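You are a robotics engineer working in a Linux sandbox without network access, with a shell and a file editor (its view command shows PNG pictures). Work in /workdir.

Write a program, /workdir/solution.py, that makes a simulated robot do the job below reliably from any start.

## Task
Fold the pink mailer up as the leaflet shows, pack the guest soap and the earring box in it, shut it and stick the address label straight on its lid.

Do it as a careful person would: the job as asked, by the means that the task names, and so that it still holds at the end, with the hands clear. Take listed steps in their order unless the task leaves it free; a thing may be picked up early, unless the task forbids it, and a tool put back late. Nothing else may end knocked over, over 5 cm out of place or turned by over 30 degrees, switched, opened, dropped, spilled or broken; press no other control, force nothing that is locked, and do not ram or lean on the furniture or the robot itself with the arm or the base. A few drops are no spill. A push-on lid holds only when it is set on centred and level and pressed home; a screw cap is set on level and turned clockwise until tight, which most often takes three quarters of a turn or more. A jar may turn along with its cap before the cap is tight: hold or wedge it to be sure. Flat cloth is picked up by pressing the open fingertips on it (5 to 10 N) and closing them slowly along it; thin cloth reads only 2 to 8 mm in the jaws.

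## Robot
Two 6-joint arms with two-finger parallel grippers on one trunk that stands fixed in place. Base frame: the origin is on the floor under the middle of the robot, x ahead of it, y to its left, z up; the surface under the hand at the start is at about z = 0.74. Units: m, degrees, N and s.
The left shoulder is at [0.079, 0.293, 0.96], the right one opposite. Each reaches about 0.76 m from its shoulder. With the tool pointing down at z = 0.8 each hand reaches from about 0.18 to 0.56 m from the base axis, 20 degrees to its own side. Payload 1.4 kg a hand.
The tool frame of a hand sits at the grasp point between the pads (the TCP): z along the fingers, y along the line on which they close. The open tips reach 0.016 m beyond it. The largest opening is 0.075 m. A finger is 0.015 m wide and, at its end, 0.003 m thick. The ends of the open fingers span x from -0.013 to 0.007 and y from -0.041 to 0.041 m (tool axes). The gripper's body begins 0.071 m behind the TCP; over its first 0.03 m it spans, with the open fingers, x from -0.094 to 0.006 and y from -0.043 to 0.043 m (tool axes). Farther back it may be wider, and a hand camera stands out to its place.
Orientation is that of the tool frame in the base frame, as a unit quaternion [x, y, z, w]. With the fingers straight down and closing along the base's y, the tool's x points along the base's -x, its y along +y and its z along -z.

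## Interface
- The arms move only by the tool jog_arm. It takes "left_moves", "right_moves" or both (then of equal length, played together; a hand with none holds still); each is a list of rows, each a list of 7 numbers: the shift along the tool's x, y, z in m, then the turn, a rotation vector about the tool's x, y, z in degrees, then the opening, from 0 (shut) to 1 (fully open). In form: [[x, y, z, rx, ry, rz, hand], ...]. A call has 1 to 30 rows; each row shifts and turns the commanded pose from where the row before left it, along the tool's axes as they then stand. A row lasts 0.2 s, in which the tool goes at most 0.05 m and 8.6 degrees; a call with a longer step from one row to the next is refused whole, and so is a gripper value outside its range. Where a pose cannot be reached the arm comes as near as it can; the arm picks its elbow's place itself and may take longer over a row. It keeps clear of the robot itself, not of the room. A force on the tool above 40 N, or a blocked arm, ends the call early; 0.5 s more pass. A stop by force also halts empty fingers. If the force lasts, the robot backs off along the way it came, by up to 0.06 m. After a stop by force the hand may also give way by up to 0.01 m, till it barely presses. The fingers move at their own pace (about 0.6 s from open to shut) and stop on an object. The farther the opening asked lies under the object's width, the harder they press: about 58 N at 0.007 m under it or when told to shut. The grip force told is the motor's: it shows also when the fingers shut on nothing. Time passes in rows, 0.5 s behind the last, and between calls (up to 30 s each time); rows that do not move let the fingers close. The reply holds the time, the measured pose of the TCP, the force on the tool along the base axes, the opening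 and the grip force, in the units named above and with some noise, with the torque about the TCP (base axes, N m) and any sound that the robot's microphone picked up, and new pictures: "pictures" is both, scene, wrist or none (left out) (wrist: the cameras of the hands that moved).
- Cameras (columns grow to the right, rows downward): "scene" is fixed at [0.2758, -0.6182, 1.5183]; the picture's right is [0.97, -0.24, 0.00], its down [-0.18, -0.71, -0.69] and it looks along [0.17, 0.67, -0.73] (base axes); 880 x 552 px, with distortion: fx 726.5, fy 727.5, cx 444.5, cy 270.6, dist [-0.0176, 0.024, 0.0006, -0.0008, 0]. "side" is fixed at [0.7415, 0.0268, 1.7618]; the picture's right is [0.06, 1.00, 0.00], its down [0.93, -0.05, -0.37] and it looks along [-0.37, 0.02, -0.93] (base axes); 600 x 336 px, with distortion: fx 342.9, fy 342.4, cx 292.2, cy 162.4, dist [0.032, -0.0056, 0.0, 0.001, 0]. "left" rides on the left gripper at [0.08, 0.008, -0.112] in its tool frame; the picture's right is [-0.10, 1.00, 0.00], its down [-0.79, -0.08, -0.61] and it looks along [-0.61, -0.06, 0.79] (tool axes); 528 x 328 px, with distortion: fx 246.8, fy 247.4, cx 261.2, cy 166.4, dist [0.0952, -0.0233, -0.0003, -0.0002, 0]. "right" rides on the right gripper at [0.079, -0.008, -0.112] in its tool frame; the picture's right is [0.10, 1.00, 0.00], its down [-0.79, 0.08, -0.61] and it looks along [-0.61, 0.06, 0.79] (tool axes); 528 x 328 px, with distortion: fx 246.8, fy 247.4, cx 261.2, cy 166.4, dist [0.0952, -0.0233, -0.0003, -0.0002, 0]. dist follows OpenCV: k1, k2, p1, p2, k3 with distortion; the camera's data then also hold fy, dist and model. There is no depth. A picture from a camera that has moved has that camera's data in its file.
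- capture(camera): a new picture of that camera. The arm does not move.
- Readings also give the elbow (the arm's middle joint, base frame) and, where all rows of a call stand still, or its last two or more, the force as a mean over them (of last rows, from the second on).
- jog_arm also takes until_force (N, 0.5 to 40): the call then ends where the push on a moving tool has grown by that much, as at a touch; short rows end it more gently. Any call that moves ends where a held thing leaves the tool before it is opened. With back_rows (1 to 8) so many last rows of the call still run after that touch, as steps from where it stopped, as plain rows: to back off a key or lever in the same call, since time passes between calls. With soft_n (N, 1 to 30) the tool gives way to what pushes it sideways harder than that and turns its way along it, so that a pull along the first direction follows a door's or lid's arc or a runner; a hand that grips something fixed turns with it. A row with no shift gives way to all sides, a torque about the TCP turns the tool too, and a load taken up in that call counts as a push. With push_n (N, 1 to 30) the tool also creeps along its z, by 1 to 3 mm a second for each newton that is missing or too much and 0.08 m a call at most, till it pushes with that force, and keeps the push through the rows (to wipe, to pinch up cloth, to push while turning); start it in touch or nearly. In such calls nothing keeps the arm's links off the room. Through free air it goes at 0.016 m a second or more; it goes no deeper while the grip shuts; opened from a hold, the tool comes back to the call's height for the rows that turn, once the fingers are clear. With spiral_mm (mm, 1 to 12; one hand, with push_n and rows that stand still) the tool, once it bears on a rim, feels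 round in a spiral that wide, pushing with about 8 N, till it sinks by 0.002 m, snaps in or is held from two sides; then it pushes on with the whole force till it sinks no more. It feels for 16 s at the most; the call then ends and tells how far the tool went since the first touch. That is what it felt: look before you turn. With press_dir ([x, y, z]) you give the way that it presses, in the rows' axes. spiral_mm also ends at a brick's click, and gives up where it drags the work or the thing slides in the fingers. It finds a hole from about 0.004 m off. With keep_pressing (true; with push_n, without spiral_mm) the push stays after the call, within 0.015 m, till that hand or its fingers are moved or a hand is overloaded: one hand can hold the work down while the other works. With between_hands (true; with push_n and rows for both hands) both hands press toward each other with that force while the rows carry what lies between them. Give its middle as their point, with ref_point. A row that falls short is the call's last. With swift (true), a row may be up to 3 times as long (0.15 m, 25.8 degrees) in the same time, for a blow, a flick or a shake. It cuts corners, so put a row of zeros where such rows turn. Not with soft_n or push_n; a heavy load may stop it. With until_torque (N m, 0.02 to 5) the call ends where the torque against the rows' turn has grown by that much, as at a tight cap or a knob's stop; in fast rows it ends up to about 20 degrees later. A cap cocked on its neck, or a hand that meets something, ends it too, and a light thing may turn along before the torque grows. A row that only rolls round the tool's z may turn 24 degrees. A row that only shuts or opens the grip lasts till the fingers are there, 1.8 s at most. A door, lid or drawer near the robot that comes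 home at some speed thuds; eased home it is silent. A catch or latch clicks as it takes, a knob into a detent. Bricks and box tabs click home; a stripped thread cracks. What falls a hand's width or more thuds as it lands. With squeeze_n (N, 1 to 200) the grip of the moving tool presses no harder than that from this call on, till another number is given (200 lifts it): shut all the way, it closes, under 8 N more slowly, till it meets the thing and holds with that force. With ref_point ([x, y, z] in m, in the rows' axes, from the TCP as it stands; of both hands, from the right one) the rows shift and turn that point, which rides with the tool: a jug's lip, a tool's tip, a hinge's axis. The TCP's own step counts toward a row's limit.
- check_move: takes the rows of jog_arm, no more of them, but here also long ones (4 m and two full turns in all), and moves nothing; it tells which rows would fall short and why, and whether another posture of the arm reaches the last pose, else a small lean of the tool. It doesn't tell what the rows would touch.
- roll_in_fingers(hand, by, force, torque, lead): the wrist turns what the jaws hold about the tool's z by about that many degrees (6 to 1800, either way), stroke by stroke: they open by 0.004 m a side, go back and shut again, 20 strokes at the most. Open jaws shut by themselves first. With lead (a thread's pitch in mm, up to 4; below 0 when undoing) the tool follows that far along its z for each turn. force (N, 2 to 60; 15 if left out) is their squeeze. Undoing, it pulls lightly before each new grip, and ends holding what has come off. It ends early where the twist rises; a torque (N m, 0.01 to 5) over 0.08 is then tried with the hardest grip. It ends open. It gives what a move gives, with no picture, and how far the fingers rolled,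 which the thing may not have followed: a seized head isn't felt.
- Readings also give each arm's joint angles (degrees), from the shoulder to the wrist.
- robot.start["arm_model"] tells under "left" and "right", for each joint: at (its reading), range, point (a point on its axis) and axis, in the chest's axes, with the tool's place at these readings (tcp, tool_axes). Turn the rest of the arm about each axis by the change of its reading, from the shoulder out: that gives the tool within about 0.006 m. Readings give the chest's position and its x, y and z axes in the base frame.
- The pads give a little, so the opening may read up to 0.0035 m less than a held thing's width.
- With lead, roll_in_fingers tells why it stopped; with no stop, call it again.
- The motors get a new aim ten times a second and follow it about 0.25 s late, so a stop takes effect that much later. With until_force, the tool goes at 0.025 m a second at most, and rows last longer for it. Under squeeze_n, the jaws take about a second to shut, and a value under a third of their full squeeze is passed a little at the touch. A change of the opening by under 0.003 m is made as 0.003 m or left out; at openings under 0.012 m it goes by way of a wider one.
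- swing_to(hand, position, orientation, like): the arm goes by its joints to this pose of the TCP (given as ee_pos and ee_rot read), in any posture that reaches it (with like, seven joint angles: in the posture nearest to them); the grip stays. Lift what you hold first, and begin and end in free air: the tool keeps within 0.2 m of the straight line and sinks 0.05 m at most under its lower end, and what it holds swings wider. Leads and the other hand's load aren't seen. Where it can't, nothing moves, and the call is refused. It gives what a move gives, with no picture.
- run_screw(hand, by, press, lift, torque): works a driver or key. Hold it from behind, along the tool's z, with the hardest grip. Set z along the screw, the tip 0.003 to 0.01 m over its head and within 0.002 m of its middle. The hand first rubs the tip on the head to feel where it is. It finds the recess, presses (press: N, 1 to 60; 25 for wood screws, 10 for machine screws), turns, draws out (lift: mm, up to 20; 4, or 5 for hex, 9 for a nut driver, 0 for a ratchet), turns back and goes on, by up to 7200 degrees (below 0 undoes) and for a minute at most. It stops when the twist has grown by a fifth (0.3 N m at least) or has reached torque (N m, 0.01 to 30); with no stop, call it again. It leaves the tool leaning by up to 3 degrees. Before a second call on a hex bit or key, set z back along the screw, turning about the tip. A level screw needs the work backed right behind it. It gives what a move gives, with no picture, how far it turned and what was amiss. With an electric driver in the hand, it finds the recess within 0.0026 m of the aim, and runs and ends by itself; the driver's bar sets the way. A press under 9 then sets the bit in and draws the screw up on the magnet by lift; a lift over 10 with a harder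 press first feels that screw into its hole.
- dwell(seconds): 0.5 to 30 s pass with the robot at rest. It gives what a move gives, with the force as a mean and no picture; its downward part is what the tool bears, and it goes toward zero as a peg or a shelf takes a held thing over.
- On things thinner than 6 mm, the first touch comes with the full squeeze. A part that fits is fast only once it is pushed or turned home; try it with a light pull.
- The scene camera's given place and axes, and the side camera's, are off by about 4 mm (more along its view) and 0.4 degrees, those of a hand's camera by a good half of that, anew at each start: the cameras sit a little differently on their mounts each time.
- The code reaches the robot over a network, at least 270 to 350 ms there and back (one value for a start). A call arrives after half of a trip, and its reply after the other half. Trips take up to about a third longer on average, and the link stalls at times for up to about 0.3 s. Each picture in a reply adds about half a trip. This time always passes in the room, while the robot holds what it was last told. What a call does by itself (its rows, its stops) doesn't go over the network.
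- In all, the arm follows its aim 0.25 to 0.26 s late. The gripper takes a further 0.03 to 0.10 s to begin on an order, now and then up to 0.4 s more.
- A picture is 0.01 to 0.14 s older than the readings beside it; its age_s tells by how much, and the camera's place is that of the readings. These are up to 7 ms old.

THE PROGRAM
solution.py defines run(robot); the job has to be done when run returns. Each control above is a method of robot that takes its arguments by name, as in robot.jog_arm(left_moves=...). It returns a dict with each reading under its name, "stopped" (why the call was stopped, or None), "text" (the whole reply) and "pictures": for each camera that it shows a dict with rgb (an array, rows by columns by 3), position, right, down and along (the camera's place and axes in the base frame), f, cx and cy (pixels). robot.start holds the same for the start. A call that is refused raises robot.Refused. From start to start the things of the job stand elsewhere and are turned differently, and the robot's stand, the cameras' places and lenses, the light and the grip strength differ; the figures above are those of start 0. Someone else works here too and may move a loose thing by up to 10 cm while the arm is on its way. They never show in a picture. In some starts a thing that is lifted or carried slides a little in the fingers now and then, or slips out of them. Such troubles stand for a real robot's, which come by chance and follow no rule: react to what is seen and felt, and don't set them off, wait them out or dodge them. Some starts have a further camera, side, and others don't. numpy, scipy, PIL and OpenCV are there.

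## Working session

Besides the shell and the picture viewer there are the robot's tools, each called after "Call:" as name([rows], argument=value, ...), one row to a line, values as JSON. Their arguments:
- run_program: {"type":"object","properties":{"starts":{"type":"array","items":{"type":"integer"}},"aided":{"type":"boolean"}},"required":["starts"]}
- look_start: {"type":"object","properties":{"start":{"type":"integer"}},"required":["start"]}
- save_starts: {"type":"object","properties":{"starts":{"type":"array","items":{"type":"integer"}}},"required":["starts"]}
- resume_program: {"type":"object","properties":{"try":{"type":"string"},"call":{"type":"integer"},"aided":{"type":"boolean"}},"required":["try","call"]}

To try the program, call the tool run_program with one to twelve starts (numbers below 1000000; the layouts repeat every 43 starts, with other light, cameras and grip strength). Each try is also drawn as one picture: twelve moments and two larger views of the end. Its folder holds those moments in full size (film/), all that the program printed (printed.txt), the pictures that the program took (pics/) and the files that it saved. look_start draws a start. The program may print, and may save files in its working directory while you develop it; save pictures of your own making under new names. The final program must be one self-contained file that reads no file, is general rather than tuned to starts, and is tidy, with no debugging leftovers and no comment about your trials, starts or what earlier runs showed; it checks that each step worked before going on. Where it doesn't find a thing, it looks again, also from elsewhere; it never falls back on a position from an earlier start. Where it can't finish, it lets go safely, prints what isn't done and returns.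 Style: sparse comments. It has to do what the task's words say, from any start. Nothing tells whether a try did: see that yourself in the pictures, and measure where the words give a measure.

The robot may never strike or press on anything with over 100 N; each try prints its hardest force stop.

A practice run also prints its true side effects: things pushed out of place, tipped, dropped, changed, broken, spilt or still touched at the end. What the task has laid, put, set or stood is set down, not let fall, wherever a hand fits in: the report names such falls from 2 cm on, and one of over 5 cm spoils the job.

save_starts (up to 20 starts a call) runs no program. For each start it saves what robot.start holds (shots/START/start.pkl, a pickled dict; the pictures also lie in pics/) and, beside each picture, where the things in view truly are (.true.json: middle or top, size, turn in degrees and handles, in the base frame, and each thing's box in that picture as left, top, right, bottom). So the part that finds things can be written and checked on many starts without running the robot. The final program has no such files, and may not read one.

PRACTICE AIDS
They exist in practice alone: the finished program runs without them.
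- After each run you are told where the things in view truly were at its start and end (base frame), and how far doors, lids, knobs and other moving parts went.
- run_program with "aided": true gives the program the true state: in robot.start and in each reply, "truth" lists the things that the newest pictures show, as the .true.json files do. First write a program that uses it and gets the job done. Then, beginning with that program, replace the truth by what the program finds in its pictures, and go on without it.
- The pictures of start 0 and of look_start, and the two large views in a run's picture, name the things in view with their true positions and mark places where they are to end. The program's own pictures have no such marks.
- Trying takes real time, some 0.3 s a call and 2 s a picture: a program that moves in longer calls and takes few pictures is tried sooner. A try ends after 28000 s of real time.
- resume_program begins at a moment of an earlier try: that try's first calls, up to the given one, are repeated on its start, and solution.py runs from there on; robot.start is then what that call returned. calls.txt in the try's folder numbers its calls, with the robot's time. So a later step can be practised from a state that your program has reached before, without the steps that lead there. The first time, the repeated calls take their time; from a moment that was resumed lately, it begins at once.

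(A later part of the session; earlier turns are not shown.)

View /workdir/runs/062_start218/film.png

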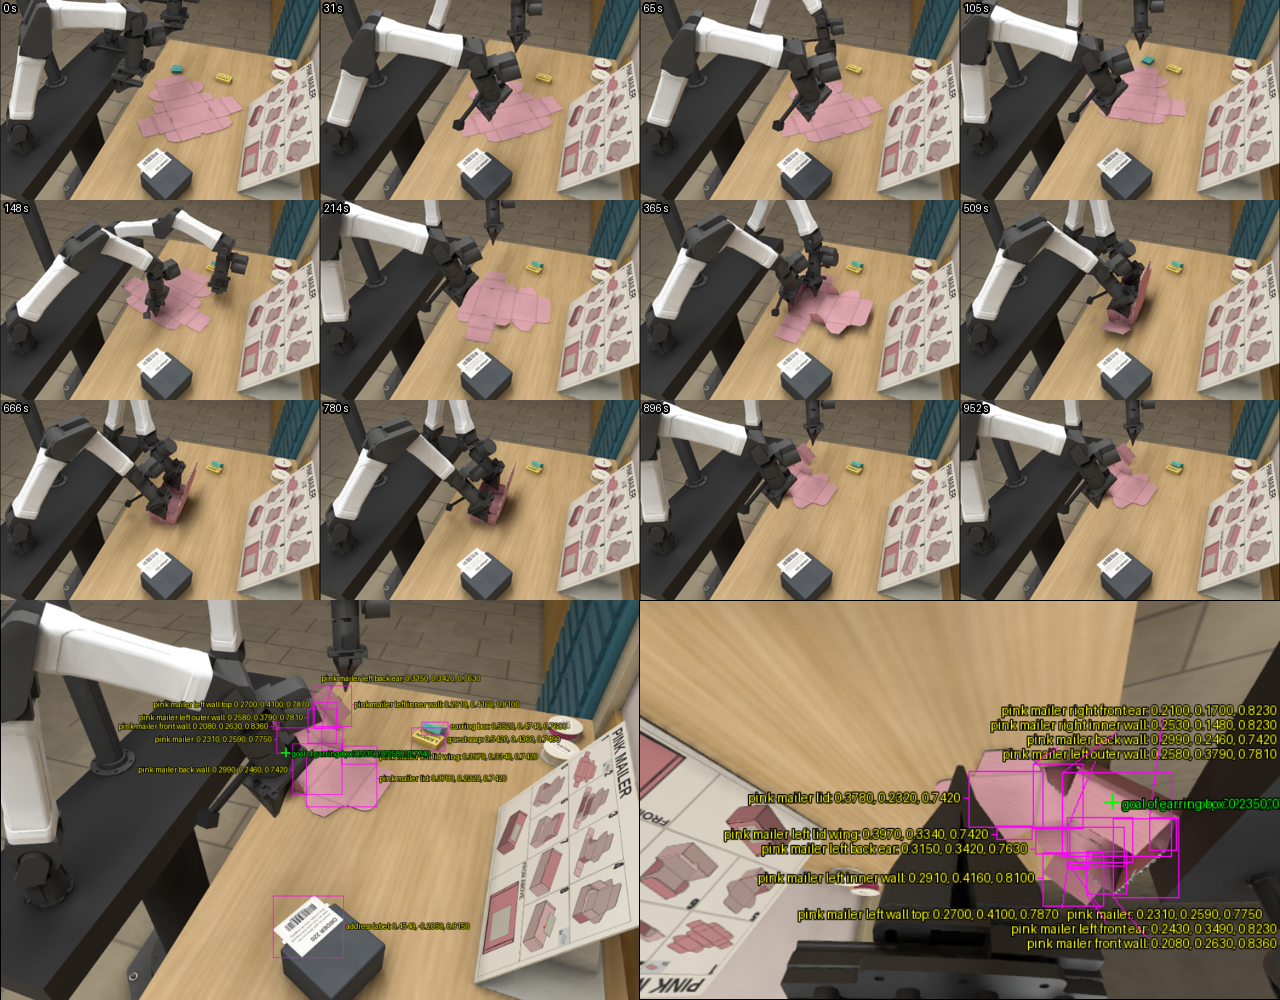

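```bash
cd /workdir; ls; ls dev; ls runs | tail -20; wc -l dev/core.py dev/job.py solution.py
```

```text
dev
out
pics
runs
shots
solution.py
start0
__pycache__
boot.py
build.py
common.py
core.py
core_ctx11.py
core_ctx14.py
core_ctx16.py
core_ctx17a.py
core_ctx18a.py
core_ctx19a.py
core_ctx21a.py
core_ctx22a.py
dry.py
events.py
evload.py
evs2.py
evt.py
evt2.py
evt3.py
exp.py
final.py
final_062.py
first.py
first_ctx14.py
first_ctx16.py
fric.py
geom.py
harness.py
job.py
job_ctx10.py
job_ctx11.py
job_ctx12.py
job_ctx14.py
job_ctx15.py
job_ctx16.py
job_ctx17a.py
job_ctx18a.py
job_ctx19a.py
job_ctx21a.py
job_ctx22a.py
job_ctx23a.py
job_ctx24a.py
job_ctx9.py
job_old.py
kfit.py
kin.py
lab_exp.py
lib.py
lo.sh
local.py
outl.py
pics.py
probe.pkl
replay.py
scan.py
sheet.py
show.py
sim.py
sol_hybrid.py
stiff.py
summ.py
synth.py
t_fing.py
t_fing2.py
track_old.py
wfit.py
061_start206
061_start207
061_start208
061_start209
061_start210
061_start211
061_start212
062_start213
062_start214
062_start215
062_start216
062_start217
062_start218
062_start219
062_start220
062_start221
062_start222
062_start223
062_start224
zz
   940 dev/core.py
  1415 dev/job.py
  2358 solution.py
  4713 total
```

```bash
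cd /workdir; sed -n 1,470p dev/job.py
```

```text
from core import *

FEEDER, LID = 75.0, 64.0
PACK_LEAN = 32
# Width between the jaws, length and height; and places in the mailer.
SIZES = {"guest soap": (45, 70, 18), "earring box": (50, 50, 18), "label": (90, 66, 0)}
PACKING = {"guest soap": (-33, 10, 0), "earring box": (31, 8, 0)}
LID_FLAPS = ("tuck", "left wing", "right wing")


def dotted(*corners):
    return panel_rim(list(corners), 15, 0)[:, 0]


# Places on the flat blank for the fingertips that slide it.
PADS = [vec(s * x, y, CARD) for s in (-1, 1) for x, y in ((190, 0), (113, -78), (108, 165), (50, -82), (45, 238), (113, 78))]
LABEL_PLACE = pose(20 * X)
BOX_RIM = dotted(*rectangle(95, 53))
LEAFLET = [(-190, -25, 0), (190, -25, 0), (190, 110, 300), (-190, 110, 300)]

# For each part of the work: where the blank or a low part of a hand comes, the least x that leaves
# the hands room before the robot's base, and the mailer's turn.
CREASING = np.r_[OUTLINE[::3, 0], dotted((135, -120), (280, -110), (297, -20), (285, 40), (205, 115), (135, 128))], 345, 0
ROLLING = dotted((135, -160), (262, -160), (262, -15), (245, 25), (222, 54), (135, 54)), 390, 0
CLOSING = dotted((93, -52), (240, 30), (235, 70), (200, 88), (93, 88)), 395, -5


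class Stroke:
    """Rows for one hand, laid out in the mailer's frame as the path of one fingertip."""

    def __init__(self, rig, hand, R, side=(0, 0, 0), gap=0.0, frame=None):
        self.rig, self.hand, self.frame = rig, hand, frame
        self.finger = np.sign(np.round(R[:, 1] @ side, 3))
        self.p, self.R, self.gap, self.force = None, R, gap, np.zeros(3)
        self.path, self.gaps, self.forces = [], [], []
        self.floor, self.moment = rig.floor[hand], np.zeros(3)

    @property
    def M(self):
        return self.rig.M if self.frame is None else self.frame

    def tip(self, R, gap):
        return vec(np.clip(-1 - 30 * R[2, 0], -5, 4.5), self.finger * gap / 2, 16)

    def pose(self, p, R, gap):
        return placed(self.M, p + self.floor * Z, R, self.tip(R, gap))

    def add(self, rows):
        self.path += rows
        self.gaps += [self.gap] * len(rows)
        self.forces += [self.force] * len(rows)
        return self

    def arrive(self, p, height=90, step=25.0):
        gap, self.gap, self.p = self.gap, self.rig.gap[self.hand], np.asarray(p, float)
        self.add(self.rig.rise(self.hand, TABLE + height, step))
        self.gap = gap
        start = self.path[-1] if self.path else None
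        return self.add(self.rig.cross(self.hand, self.pose(p, self.R, gap), TABLE + height, step, start))

    def to(self, p=None, R=None, gap=None, force=(0, 0, 0), step=12.0, rows=1, moment=(0, 0, 0)):
        p = self.p if p is None else np.asarray(p, float)
        R, gap = self.R if R is None else R, self.gap if gap is None else gap
        p0, R0, gap0, force0, moment0, turn = self.p, self.R, self.gap, self.force, self.moment, rotvec(R @ self.R.T)
        sizes = np.linalg.norm(p - p0) / step, np.linalg.norm(turn) / 7, abs(gap - gap0) / 20, rows
        arm, near = self.rig.arms[self.hand], self.rig.joints(self.hand)
        bend = arm.joints_near(self.pose(p, R, gap), near, TIP) - arm.joints_near(self.pose(p0, R0, gap0), near, TIP)
        count = int(np.ceil(max(*sizes, abs(bend[:4]).max() / max(4, step / 3)) - 1e-6))
        for s in np.arange(1, count + 1) / count:
            self.p, self.R = p0 + s * (p - p0), rot(s * turn) @ R0
            self.gap, self.force = gap0 + s * (gap - gap0), force0 + s * (force - force0)
            self.moment, axes = moment0 + s * (moment - moment0), self.M[:3, :3]
            T = self.rig.command(self.hand, self.pose(self.p, self.R, self.gap),
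                                 axes @ self.force, self.tip(self.R, self.gap), axes @ self.moment)
            self.add(self.rig.line(self.hand, [T], 45, 8.4, self.path[-1] if self.path else None))
        return self

    def reached(self):
        return at(inv(self.M) @ self.rig.tool(self.hand), self.tip(self.R, self.gap)) - self.floor * Z

    def touched(self, height):
        """Takes heights from here on from the surface that the fingertip presses on."""
        error = self.reached()[2] - height
        self.floor, self.p = self.floor + error, self.p - error * Z
        sunk = 0.19 * (-self.force[2] - 10)
        self.rig.floor[self.hand] = np.clip((self.rig.floor[self.hand] + self.floor + sunk) / 2, -6, 6)

    def stay(self):
        """Goes on from where the fingertip now is."""
        self.p = self.reached() * (1, 1, 0) + self.p * Z

    def rebase(self, turned=False):
        self.R = self.M[:3, :3].T @ self.rig.tool(self.hand)[:3, :3] if turned else self.R
        self.p = self.reached()
        return self

    def by(self, d, **how):
        return self.to(self.p + d, **how)

    def wait(self, rows):
        return self.to(force=self.force, rows=rows, moment=self.moment)


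class Crease:
    """A crease of the flat blank, and the upright plane in which its flap is folded."""

    def __init__(self, origin, inward, length):
        self.origin, self.inward, self.length = vec(*origin, 0), inward, length

    def point(self, u, z):
        return self.origin + u * self.inward + z * Z

    def along(self, angle):
        return Z * sin(angle) - self.inward * cos(angle)

    def arc(self, angle, radius):
        return self.origin + Z * CARD / 2 + radius * self.along(angle)

    def tilted(self, R, tilt):
        return rot(np.cross(self.inward, Z) * tilt) @ R


def upright(body, lean):
    return facing(leaning((body, lean)), body)


def label_tab(R):
    """Where on the label's free edge a hand with these axes pinches it: at the corner toward its own bulk."""
    return vec(-32 * np.sign(R[0, 2] + 0.8 * R[0, 0]), -22, 0) + 3 * unit(R[:, 2] * (1, 1, 0))


def label_way(R, height):
    """The fingertips at the label's edge, drawn back from it, and lifted clear."""
    p, back = label_tab(R) + (height - 10 * R[2, 2]) * Z, -unit(R[:, 2] * (1, 1, 0))
    return p, p + 32 * back, p + 45 * back + 40 * Z, p + 45 * Z


def peeling(R, p, roll):
    """The fingertips' place and axes after they have rolled the label's pinched corner up."""
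    side = np.sign(p[0])
    T = about(vec(15 * side, 0, FEEDER), -side * roll * Y)
    return at(T, p), T[:3, :3] @ R


def side_creases(*hands):
    return [f"{hand} {name}" for hand in hands for name in ("wall", "top", "inner")]


def turned_like(P, like, name):
    """Of a block's poses that look the same, the one nearest to like."""
    turn = wrap(yaw_of(P) - yaw_of(like), 90 if SIZES[name][0] == SIZES[name][1] else 180)
    return flat_pose(*P[:2, 3], yaw_of(like) + turn)


def on_lid(lid, x, y=196):
    return at(panel_poses({"back": 90, "lid": lid})["lid"], (x, y, 0))


class Job(Rig):
    def __init__(self, robot):
        super().__init__(robot)
        self.angles = dict.fromkeys(NAMES, 0.0)
        self.loose, self.locked, self.pinched, self.things = set(), set(), set(), {}
        self.M = self.work = self.feeder = self.leaflet = self.edge = None
        self.pressed = self.laid = False
        self.label_axes, self.grip_height, self.attempt, self.lost, self.doubts = None, 6, 0, 0, []

    def note(self, trouble):
        print(f"trying again: {trouble}")
        return trouble

    def find_blank(self):
        view = self.view("scene")
        grid = table_grid((430, 0), 400, 8, CARD)
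        _, M = match_blank(view, grid, range(0, 360, 6))
        T, _, _ = view.fit(inv(view.T) @ M, OUTLINE, (12, 7, 4, 3), [30] * 3 + [2] * 3)
        M = view.T @ T
        ray = M[:3, 3] - view.T[:3, 3]
        self.M = flat_pose(*(M[:3, 3] + ray * (TABLE - M[2, 3]) / ray[2] / 2)[:2], yaw_of(M))
        self.balance("scene", self.M)

    def sight(self, calibration, hand, rough):
        """Adds a hand's picture of the flat blank and of its own fingers to the calibration."""
        view = self.view(hand)
        given = view.T
        calibration.add_fingers(hand, view, self.reading(hand))
        view.T, M = self.camera(hand, view), self.M
        if rough:
            grid = table_grid(M[:2, 3], 330, 5, CARD)
            _, M = match_blank(view, grid, yaw_of(M) + np.arange(-12, 13, 3))
        reaches = (22, 14, 8, 5, 3, 3) if rough else (12, 7, 4, 3)
        T, info, good = view.fit(inv(view.T) @ M, OUTLINE, reaches, [25] * 3 + [5] * 3)
        if good.sum() > 40:
            calibration.add(hand, self.joints(hand), given, T, info)
        return good.sum() > 40

    def calibrate(self):
        """Returns whether both hands saw the blank well, and in one place."""
        calibration, seen = Calibration(self.arms), dict.fromkeys(HANDS, 0)
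        calibration.new_place(self.M, (7, 7, 0.6))
        centre = flat_pose(np.clip(self.M[0, 3], 380, 500), np.clip(self.M[1, 3], -70, 70), -90)
        for k, (p, lean, body) in enumerate((
                ((170, -40, 170), [], (-0.8, 0.6)),
                ((175, 40, 110), [(-X, 15)], (-1, -0.4)),
                ((120, -110, 110), [(-X, 30)], (0, 1)),
                ((175, -20, 100), [(Y, 30)], (-1, 0.1)))):
            paths = {}
            for h, s in SIDE.items():
                flip = vec(s, 1, 1)
                R = facing(leaning(*lean) * flip, vec(*body, 0) * flip)
                paths[h] = self.cross(h, self.eased(h, placed(centre, p * flip, R)), TABLE + 100)
            self.play(paths, dict.fromkeys(HANDS, OPEN), rest=1, pictures="wrist")
            for h in HANDS:
                seen[h] += self.sight(calibration, h, rough=not seen[h])
            self.M = calibration.solve()
            for h in HANDS:
                if seen[h] and h not in self.tints:
                    self.balance(h, self.M)
        return min(seen.values()) > 2 and np.mean(calibration.misfit) < 40

    def track(self, sights, unsure, starts=()):
        tracker = Tracker(sights, self.M, self.angles, self.loose)
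        if starts:
            tracker.search(starts)
        return tracker.follow(unsure), tracker

    def locate(self, *unsure, free=False):
        """Brings the mailer's place and angles up to date. The creases named may stand at any angle."""
        self.loose |= set(unsure)
        sights = lambda: [Sight(self.look(hand), (1, 0.3) if free else (2, 0.8)) for hand in HANDS]
        fits = [self.track(sights(), unsure)]
        best = lambda: max(fits, key=lambda fit: fit[0])
        if best()[0] < 0.58:
            self.reply = self.robot.dwell(seconds=3)
            fits += [self.track(sights(), unsure, starts) for starts in ((), [self.M])]
        if best()[0] < 0.58 and free:
            starts = [self.M @ pose(R=rot(Z * turn)) for turn in (0, 45, -45, 110, -110, 180)]
            fits += [self.track(sights(), NAMES), self.track(sights() + [Sight(self.look("scene"), (5, 0.5))], unsure, starts)]
        share, tracker = best()
        self.lost = 0 if share > (0.35 if free else 0.48) else self.lost + 1
        if not self.lost:
            self.M, self.angles = tracker.M, dict(zip(NAMES, tracker.angles))
            self.loose |= {name for name, leeway in zip(NAMES, tracker.leeway) if leeway > 2}
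        elif free or self.lost > 1:
            raise Trouble("the mailer is not to be seen")
        return share

    def watch(self, *strokes, unsure=(), **options):
        self.run(*strokes, pictures="wrist", **options)
        self.locate(*unsure)

    def rock(self, up):
        """Expects the base to rock up on the back crease, as when the back wall is pinned, or to lie flat."""
        bend = self.angles["base"] + self.angles["back"]
        self.angles.update(base=bend * up, back=bend * (not up))

    def run(self, *strokes, **options):
        paths = {s.hand: s.path for s in strokes}
        gaps = {s.hand: [self.gap[s.hand]] + s.gaps for s in strokes}
        for s in strokes:
            s.path, s.gaps, s.forces = [], [], []
        self.play(paths, gaps, **options)

    def pin(self, hand, p, force=9, height=100, lean=25, tilt=8, heading=0, above=14, down=True):
        """Shut fingers, leaning away from the other hand, that press on the card."""
        inward = -SIDE[hand] * X
        R = facing(leaning((inward, lean), (Y, tilt)), inward * cos(heading) + Y * sin(heading))
        p = vec(*p, CARD)[:3]
        high = pose(Z * above) @ placed(self.M, p, R)
        R = self.M[:3, :3].T @ self.eased(hand, high)[:3, :3]
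        stroke = Stroke(self, hand, R).arrive(p + (above - CARD) * Z, height)
        return stroke.to(p, step=6).to(force=-Z * force, rows=2) if down else stroke

    def aside(self, hand, beyond=0):
        """Takes a hand, with shut fingers, to where it is out of the way and sees the whole mailer."""
        s = SIDE[hand]
        if self.angles["back"] > 60:
            p, R = (s * (185 + beyond), -72, 195), upright(-s * X, 30)
        else:
            p, R = (s * 205, -40, 165), upright(vec(-s * cos(25), sin(25), 0), 22)
        for share in (0, 0.35, 0.7, 1):
            square = flat_pose(*(self.M[:2, 3] + share * (vec(400, 0) - self.M[:2, 3])), -90)
            try:
                axes = square[:3, :3].T @ self.eased(hand, placed(square, p, R))[:3, :3]
                stroke = Stroke(self, hand, axes, gap=self.gap[hand], frame=square).arrive(p, 120)
                break
            except Unreachable:
                if share == 1:
                    raise
        stroke.gap = 0
        return stroke.wait(1 + int(self.gap[hand] / 40))

    def retreat(self):
        holding = {hand: self.width(hand) + 22 for hand in HANDS if self.gap[hand] < self.width(hand) - 1.5}
        if holding:
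            self.play({}, holding, rest=2, squeeze_n=200)
        for tries_left in (2, 1, 0):
            try:
                self.run(*(self.aside(hand) for hand in HANDS), pictures="wrist", squeeze_n=200)
                break
            except Blocked:
                if not tries_left:
                    raise
        for hand in HANDS:
            drift = offset(inv(self.aim[hand]) @ self.reading(hand))
            if np.linalg.norm(drift[:3]) > 9 or np.linalg.norm(drift[3:]) > 3:
                self.aim[hand] = self.reading(hand)
                self.adrift.add(hand)
        self.settle()

    def give_up(self):
        for step in (self.retreat, lambda: self.play({h: self.rise(h, TABLE + 190) for h in HANDS})):
            try:
                return step()
            except Exception as trouble:
                print(f"drawing the hands back: {trouble}")

    def clear(self, *unsure):
        self.retreat()
        self.locate(*unsure, *self.loose & {"base", "back"}, free=True)

    def stance(self, hand, crease, body, lean, *keys):
        """Tool axes for work on a crease: leaning along it no more than it takes to reach the keys (u, z, tilt)."""
        for lean in range(lean, 40, 3):
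            R = upright(body, lean)
            if self.reaches(hand, *(placed(self.M, crease.point(u, z), crease.tilted(R, tilt)) for u, z, tilt in keys)):
                return R
        raise Unreachable("a flap is out of reach")

    def catch(self, hand, crease, R, pin, push=6):
        """Sets one fingertip on the table and lets it slide up against a flat flap's cut edge."""
        length = crease.length
        stroke = Stroke(self, hand, crease.tilted(R, 4), -crease.inward, OPEN)
        stroke.arrive(crease.point(-length - 6, 10), 70).to(crease.point(-length - 6, -2), force=-7 * Z, step=5)
        self.run(stroke.wait(1))
        stroke.touched(0)
        stroke.to(crease.point(-length, 0), force=push * crease.inward - 7 * Z, rows=2)
        stroke.to(force=push * crease.inward - Z, rows=5)
        self.brace(pin, stroke)
        return stroke

    def brace(self, pin, stroke, share=0.6):
        """Lets the pinning hand lean against the stroke's push, row by row."""
        for force in stroke.forces[len(pin.path):]:
            pin.to(force=pin.force * Z - share * force * (1, 1, 0), rows=1, step=200)

    def lag(self, stroke, pin, ahead):
        """How far the fingertip, measured from the pinning one, lags behind its goal."""
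        return (stroke.p - stroke.reached() - pin.p + pin.reached()) @ ahead

    def chase(self, stroke, pin, most, within=6):
        for _ in range(3):
            ahead = unit(stroke.force * (1, 1, 0))
            lag = self.lag(stroke, pin, ahead)
            force = stroke.force + 0.25 * lag * ahead
            if lag < within or np.linalg.norm(stroke.force[:2]) > most - 0.5:
                return
            force[:2] *= min(1, most / np.linalg.norm(force[:2]))
            self.brace(pin, stroke.to(force=force, rows=2).wait(1), 0.8)
            self.run(stroke, pin)

    def carry(self, stroke, pin, crease, R, keys):
        """Takes a flap through the keys: angle, radius less its length, tilt, opening, thrust along it, push across it."""
        for angle, short, tilt, gap, thrust, push in keys:
            force = push * crease.along(angle + 90) - thrust * crease.along(angle)
            stroke.to(crease.arc(angle, crease.length - short) - Z, crease.tilted(R, tilt), gap, force, step=18)
        self.brace(pin, stroke)

    def let_up(self, stroke, pin, crease, start=155):
        for angle in range(start, 60, -20):
            stroke.to(crease.arc(angle, crease.length - 8), step=20)
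        stroke.to(crease.arc(70, crease.length + 25), step=20)
        self.brace(pin, stroke)
        self.run(stroke, pin)

    def fold_back_ear(self, hand, thrust=10):
        s = SIDE[hand]
        crease = Crease((s * 90, 76), -s * X, 49)
        R = self.stance(hand, crease, Y, 3, (30, 50, 0), (60, 5, 20))
        pin = self.pin(OTHER[hand], (-s * 46, 82), 20, lean=30)
        self.watch(pin, self.aside(hand))
        pin.stay()
        pin.touched(CARD)
        if self.angles[hand + " back ear"] < 12:
            stroke = self.catch(hand, crease, R, pin)
            self.carry(stroke, pin, crease, R, [(angle, 0, 4, OPEN, share * thrust, 1)
                                                for angle, share in ((8, 0.8), (20, 1), (35, 1), (50, 0.8))])
            self.carry(stroke, pin, crease, R, ((68, 0, 6, 55, 5, 2), (88, 4, 12, 35, 3, 2)))
        else:
            stroke = Stroke(self, hand, crease.tilted(R, 20), -crease.inward, 35).arrive(crease.point(-58, 4), 70)
            self.carry(stroke, pin, crease, R, [(angle, short, 20, 35, 0, 1) for angle, short in ((4, 4), (20, 7), (45, 10), (68, 10), (88, 10))])
        self.run(stroke, pin)
        self.carry(stroke, pin, crease, R, [(angle, 10, 20, 25, 0, push) for angle, push in ((108, 2), (130, 3), (150, 3), (171, 7))])
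        self.run(stroke, pin)
        self.angles[hand + " back ear"] = 90
        self.let_up(stroke, pin, crease)

    def crease_back(self, hand):
        """Bends the back wall up once, so that the base rocks off the table when that wall is pressed down."""
        stroke, lean = self.take_back_ear(hand, 0, (34, 31), 0)
        self.haul(self.work, stroke)
        turn = 62 - lean
        self.turn_back(stroke, turn)
        self.run(stroke)
        self.turn_back(stroke, -0.55 * turn, 3)
        self.angles.update(base=18, back=0)
        self.run(stroke.to(gap=36).wait(1).by(vec(0, -15, 55), step=25))

    def scoop(self, hand, crease, R, u, z, tilt=29):
        """Slides one open finger down past a raised edge at (u, z) and in under it."""
        slope = sin(tilt) / cos(tilt)
        stroke = Stroke(self, hand, crease.tilted(R, tilt), -crease.inward, OPEN)
        stroke.arrive(crease.point(u - 12 - 10 * slope, z + 10), 125)
        stroke.to(crease.point(u - 9 + (z - 8) * slope, 8), step=15)
        return stroke.to(crease.point(u + 3 + (z - 8) * slope, 8))

    def fold_front(self, hand):
        """Gets a finger under the front wall while the base is rocked up, then folds the wall right over."""
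        s = SIDE[hand]
        crease, R = Crease((s * 40, -51.5), Y, 60.5), upright(-s * X, 26)
        on_base = lambda: self.pin(OTHER[hand], (-s * 30, 21), 22, 50, lean=33, tilt=-4, heading=35, above=26)
        raised = self.angles["front"] > 25
        pin = on_base() if raised else self.pin(OTHER[hand], (-s * 25, 84), 12, lean=32, tilt=-4, heading=30, above=28)
        self.rock(not raised)
        self.watch(pin, self.aside(hand))
        pin.stay()
        _, y, z = at(self.in_panel("front"), (0, -112, 0))
        stroke = self.scoop(hand, crease, R, y + 51.5, min(z, 60))
        self.run(stroke)
        if not raised:
            pin = on_base()
            self.rock(False)
            self.angles["front"] = 12
            self.watch(pin, unsure=["front"])
            pin.stay()
        self.carry(stroke, pin, crease, R, (
            (34, 16, 28, OPEN, 0, 4), (56, 14, 28, 65, 0, 5), (76, 14, 24, 50, 0, 6),
            (94, 13, 21, 38, 0, 6), (112, 13, 21, 30, 0, 6)))
        self.run(stroke, pin)
        self.chase(stroke, pin, 10)
        self.angles["front"] = 95
        self.locate("front")
        if self.angles["front"] < 70:
            raise Trouble("the front wall did not come up")
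        pin.stay()
        self.carry(stroke, pin, crease, R, ((134, 10, 21, 25, 0, 7), (143, 10, 21, 25, 0, 11)))
        self.run(stroke.wait(1), pin.to(force=-19 * Z, rows=2))
        self.run(stroke.rebase().to(force=20 * crease.along(240), rows=3).wait(2))
        # A crease sets the more, the farther and the longer it is bent.
        _, y, z = stroke.reached()
        bend = 180 - np.degrees(np.arctan2(z - CARD, y + 51.5))
        self.reply = self.robot.dwell(seconds=float(np.interp(bend, (147, 151, 156, 162), (28, 16, 9, 4))))
        ears = np.interp(bend, (147, 162), (-12, -44))
        self.angles.update({"front": 87, "left front ear": ears, "right front ear": ears})
        self.let_up(stroke, pin, crease, 135)

    def crease_side(self, hand):
        """Gets a finger under the end of a side flap while the base is rocked up, and bends the flap up."""
        s = SIDE[hand]
        self.rock(True)
        self.watch(self.pin(OTHER[hand], (-s * 30, 84), 14, 110, lean=18, tilt=-3, heading=10, above=30), self.aside(hand))
        base, flap = self.in_panel("base"), Crease((s * 93.3, -30), -s * X, 128)
        _, y, z = at(base, flap.origin)
        crease = Crease((s * 93.3, y), -s * X, 128)
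        depth = self.intrusion(at(self.M, [(s * 295, y, 0) for y in (-30, 0, 30)])).max()
        lean, tilt = (10, 20) if depth > -16 else (3, 29)
        R = self.stance(hand, crease, rot(s * Z * 25 * (depth > 0 or self.attempt % 2)) @ Y, lean, (-130, 8, tilt))
        stroke = self.scoop(hand, crease, R, -128, z + 128 * sin(self.angles[hand + " wall"]), tilt)
        for angle, radius in ((2, 112), (14, 110), (28, 110), (42, 110), (55, 110), (67, 110), (78, 110)):
            stroke.to(at(base, flap.arc(angle, radius)), force=1.5 * flap.along(angle + 90), step=22)
```

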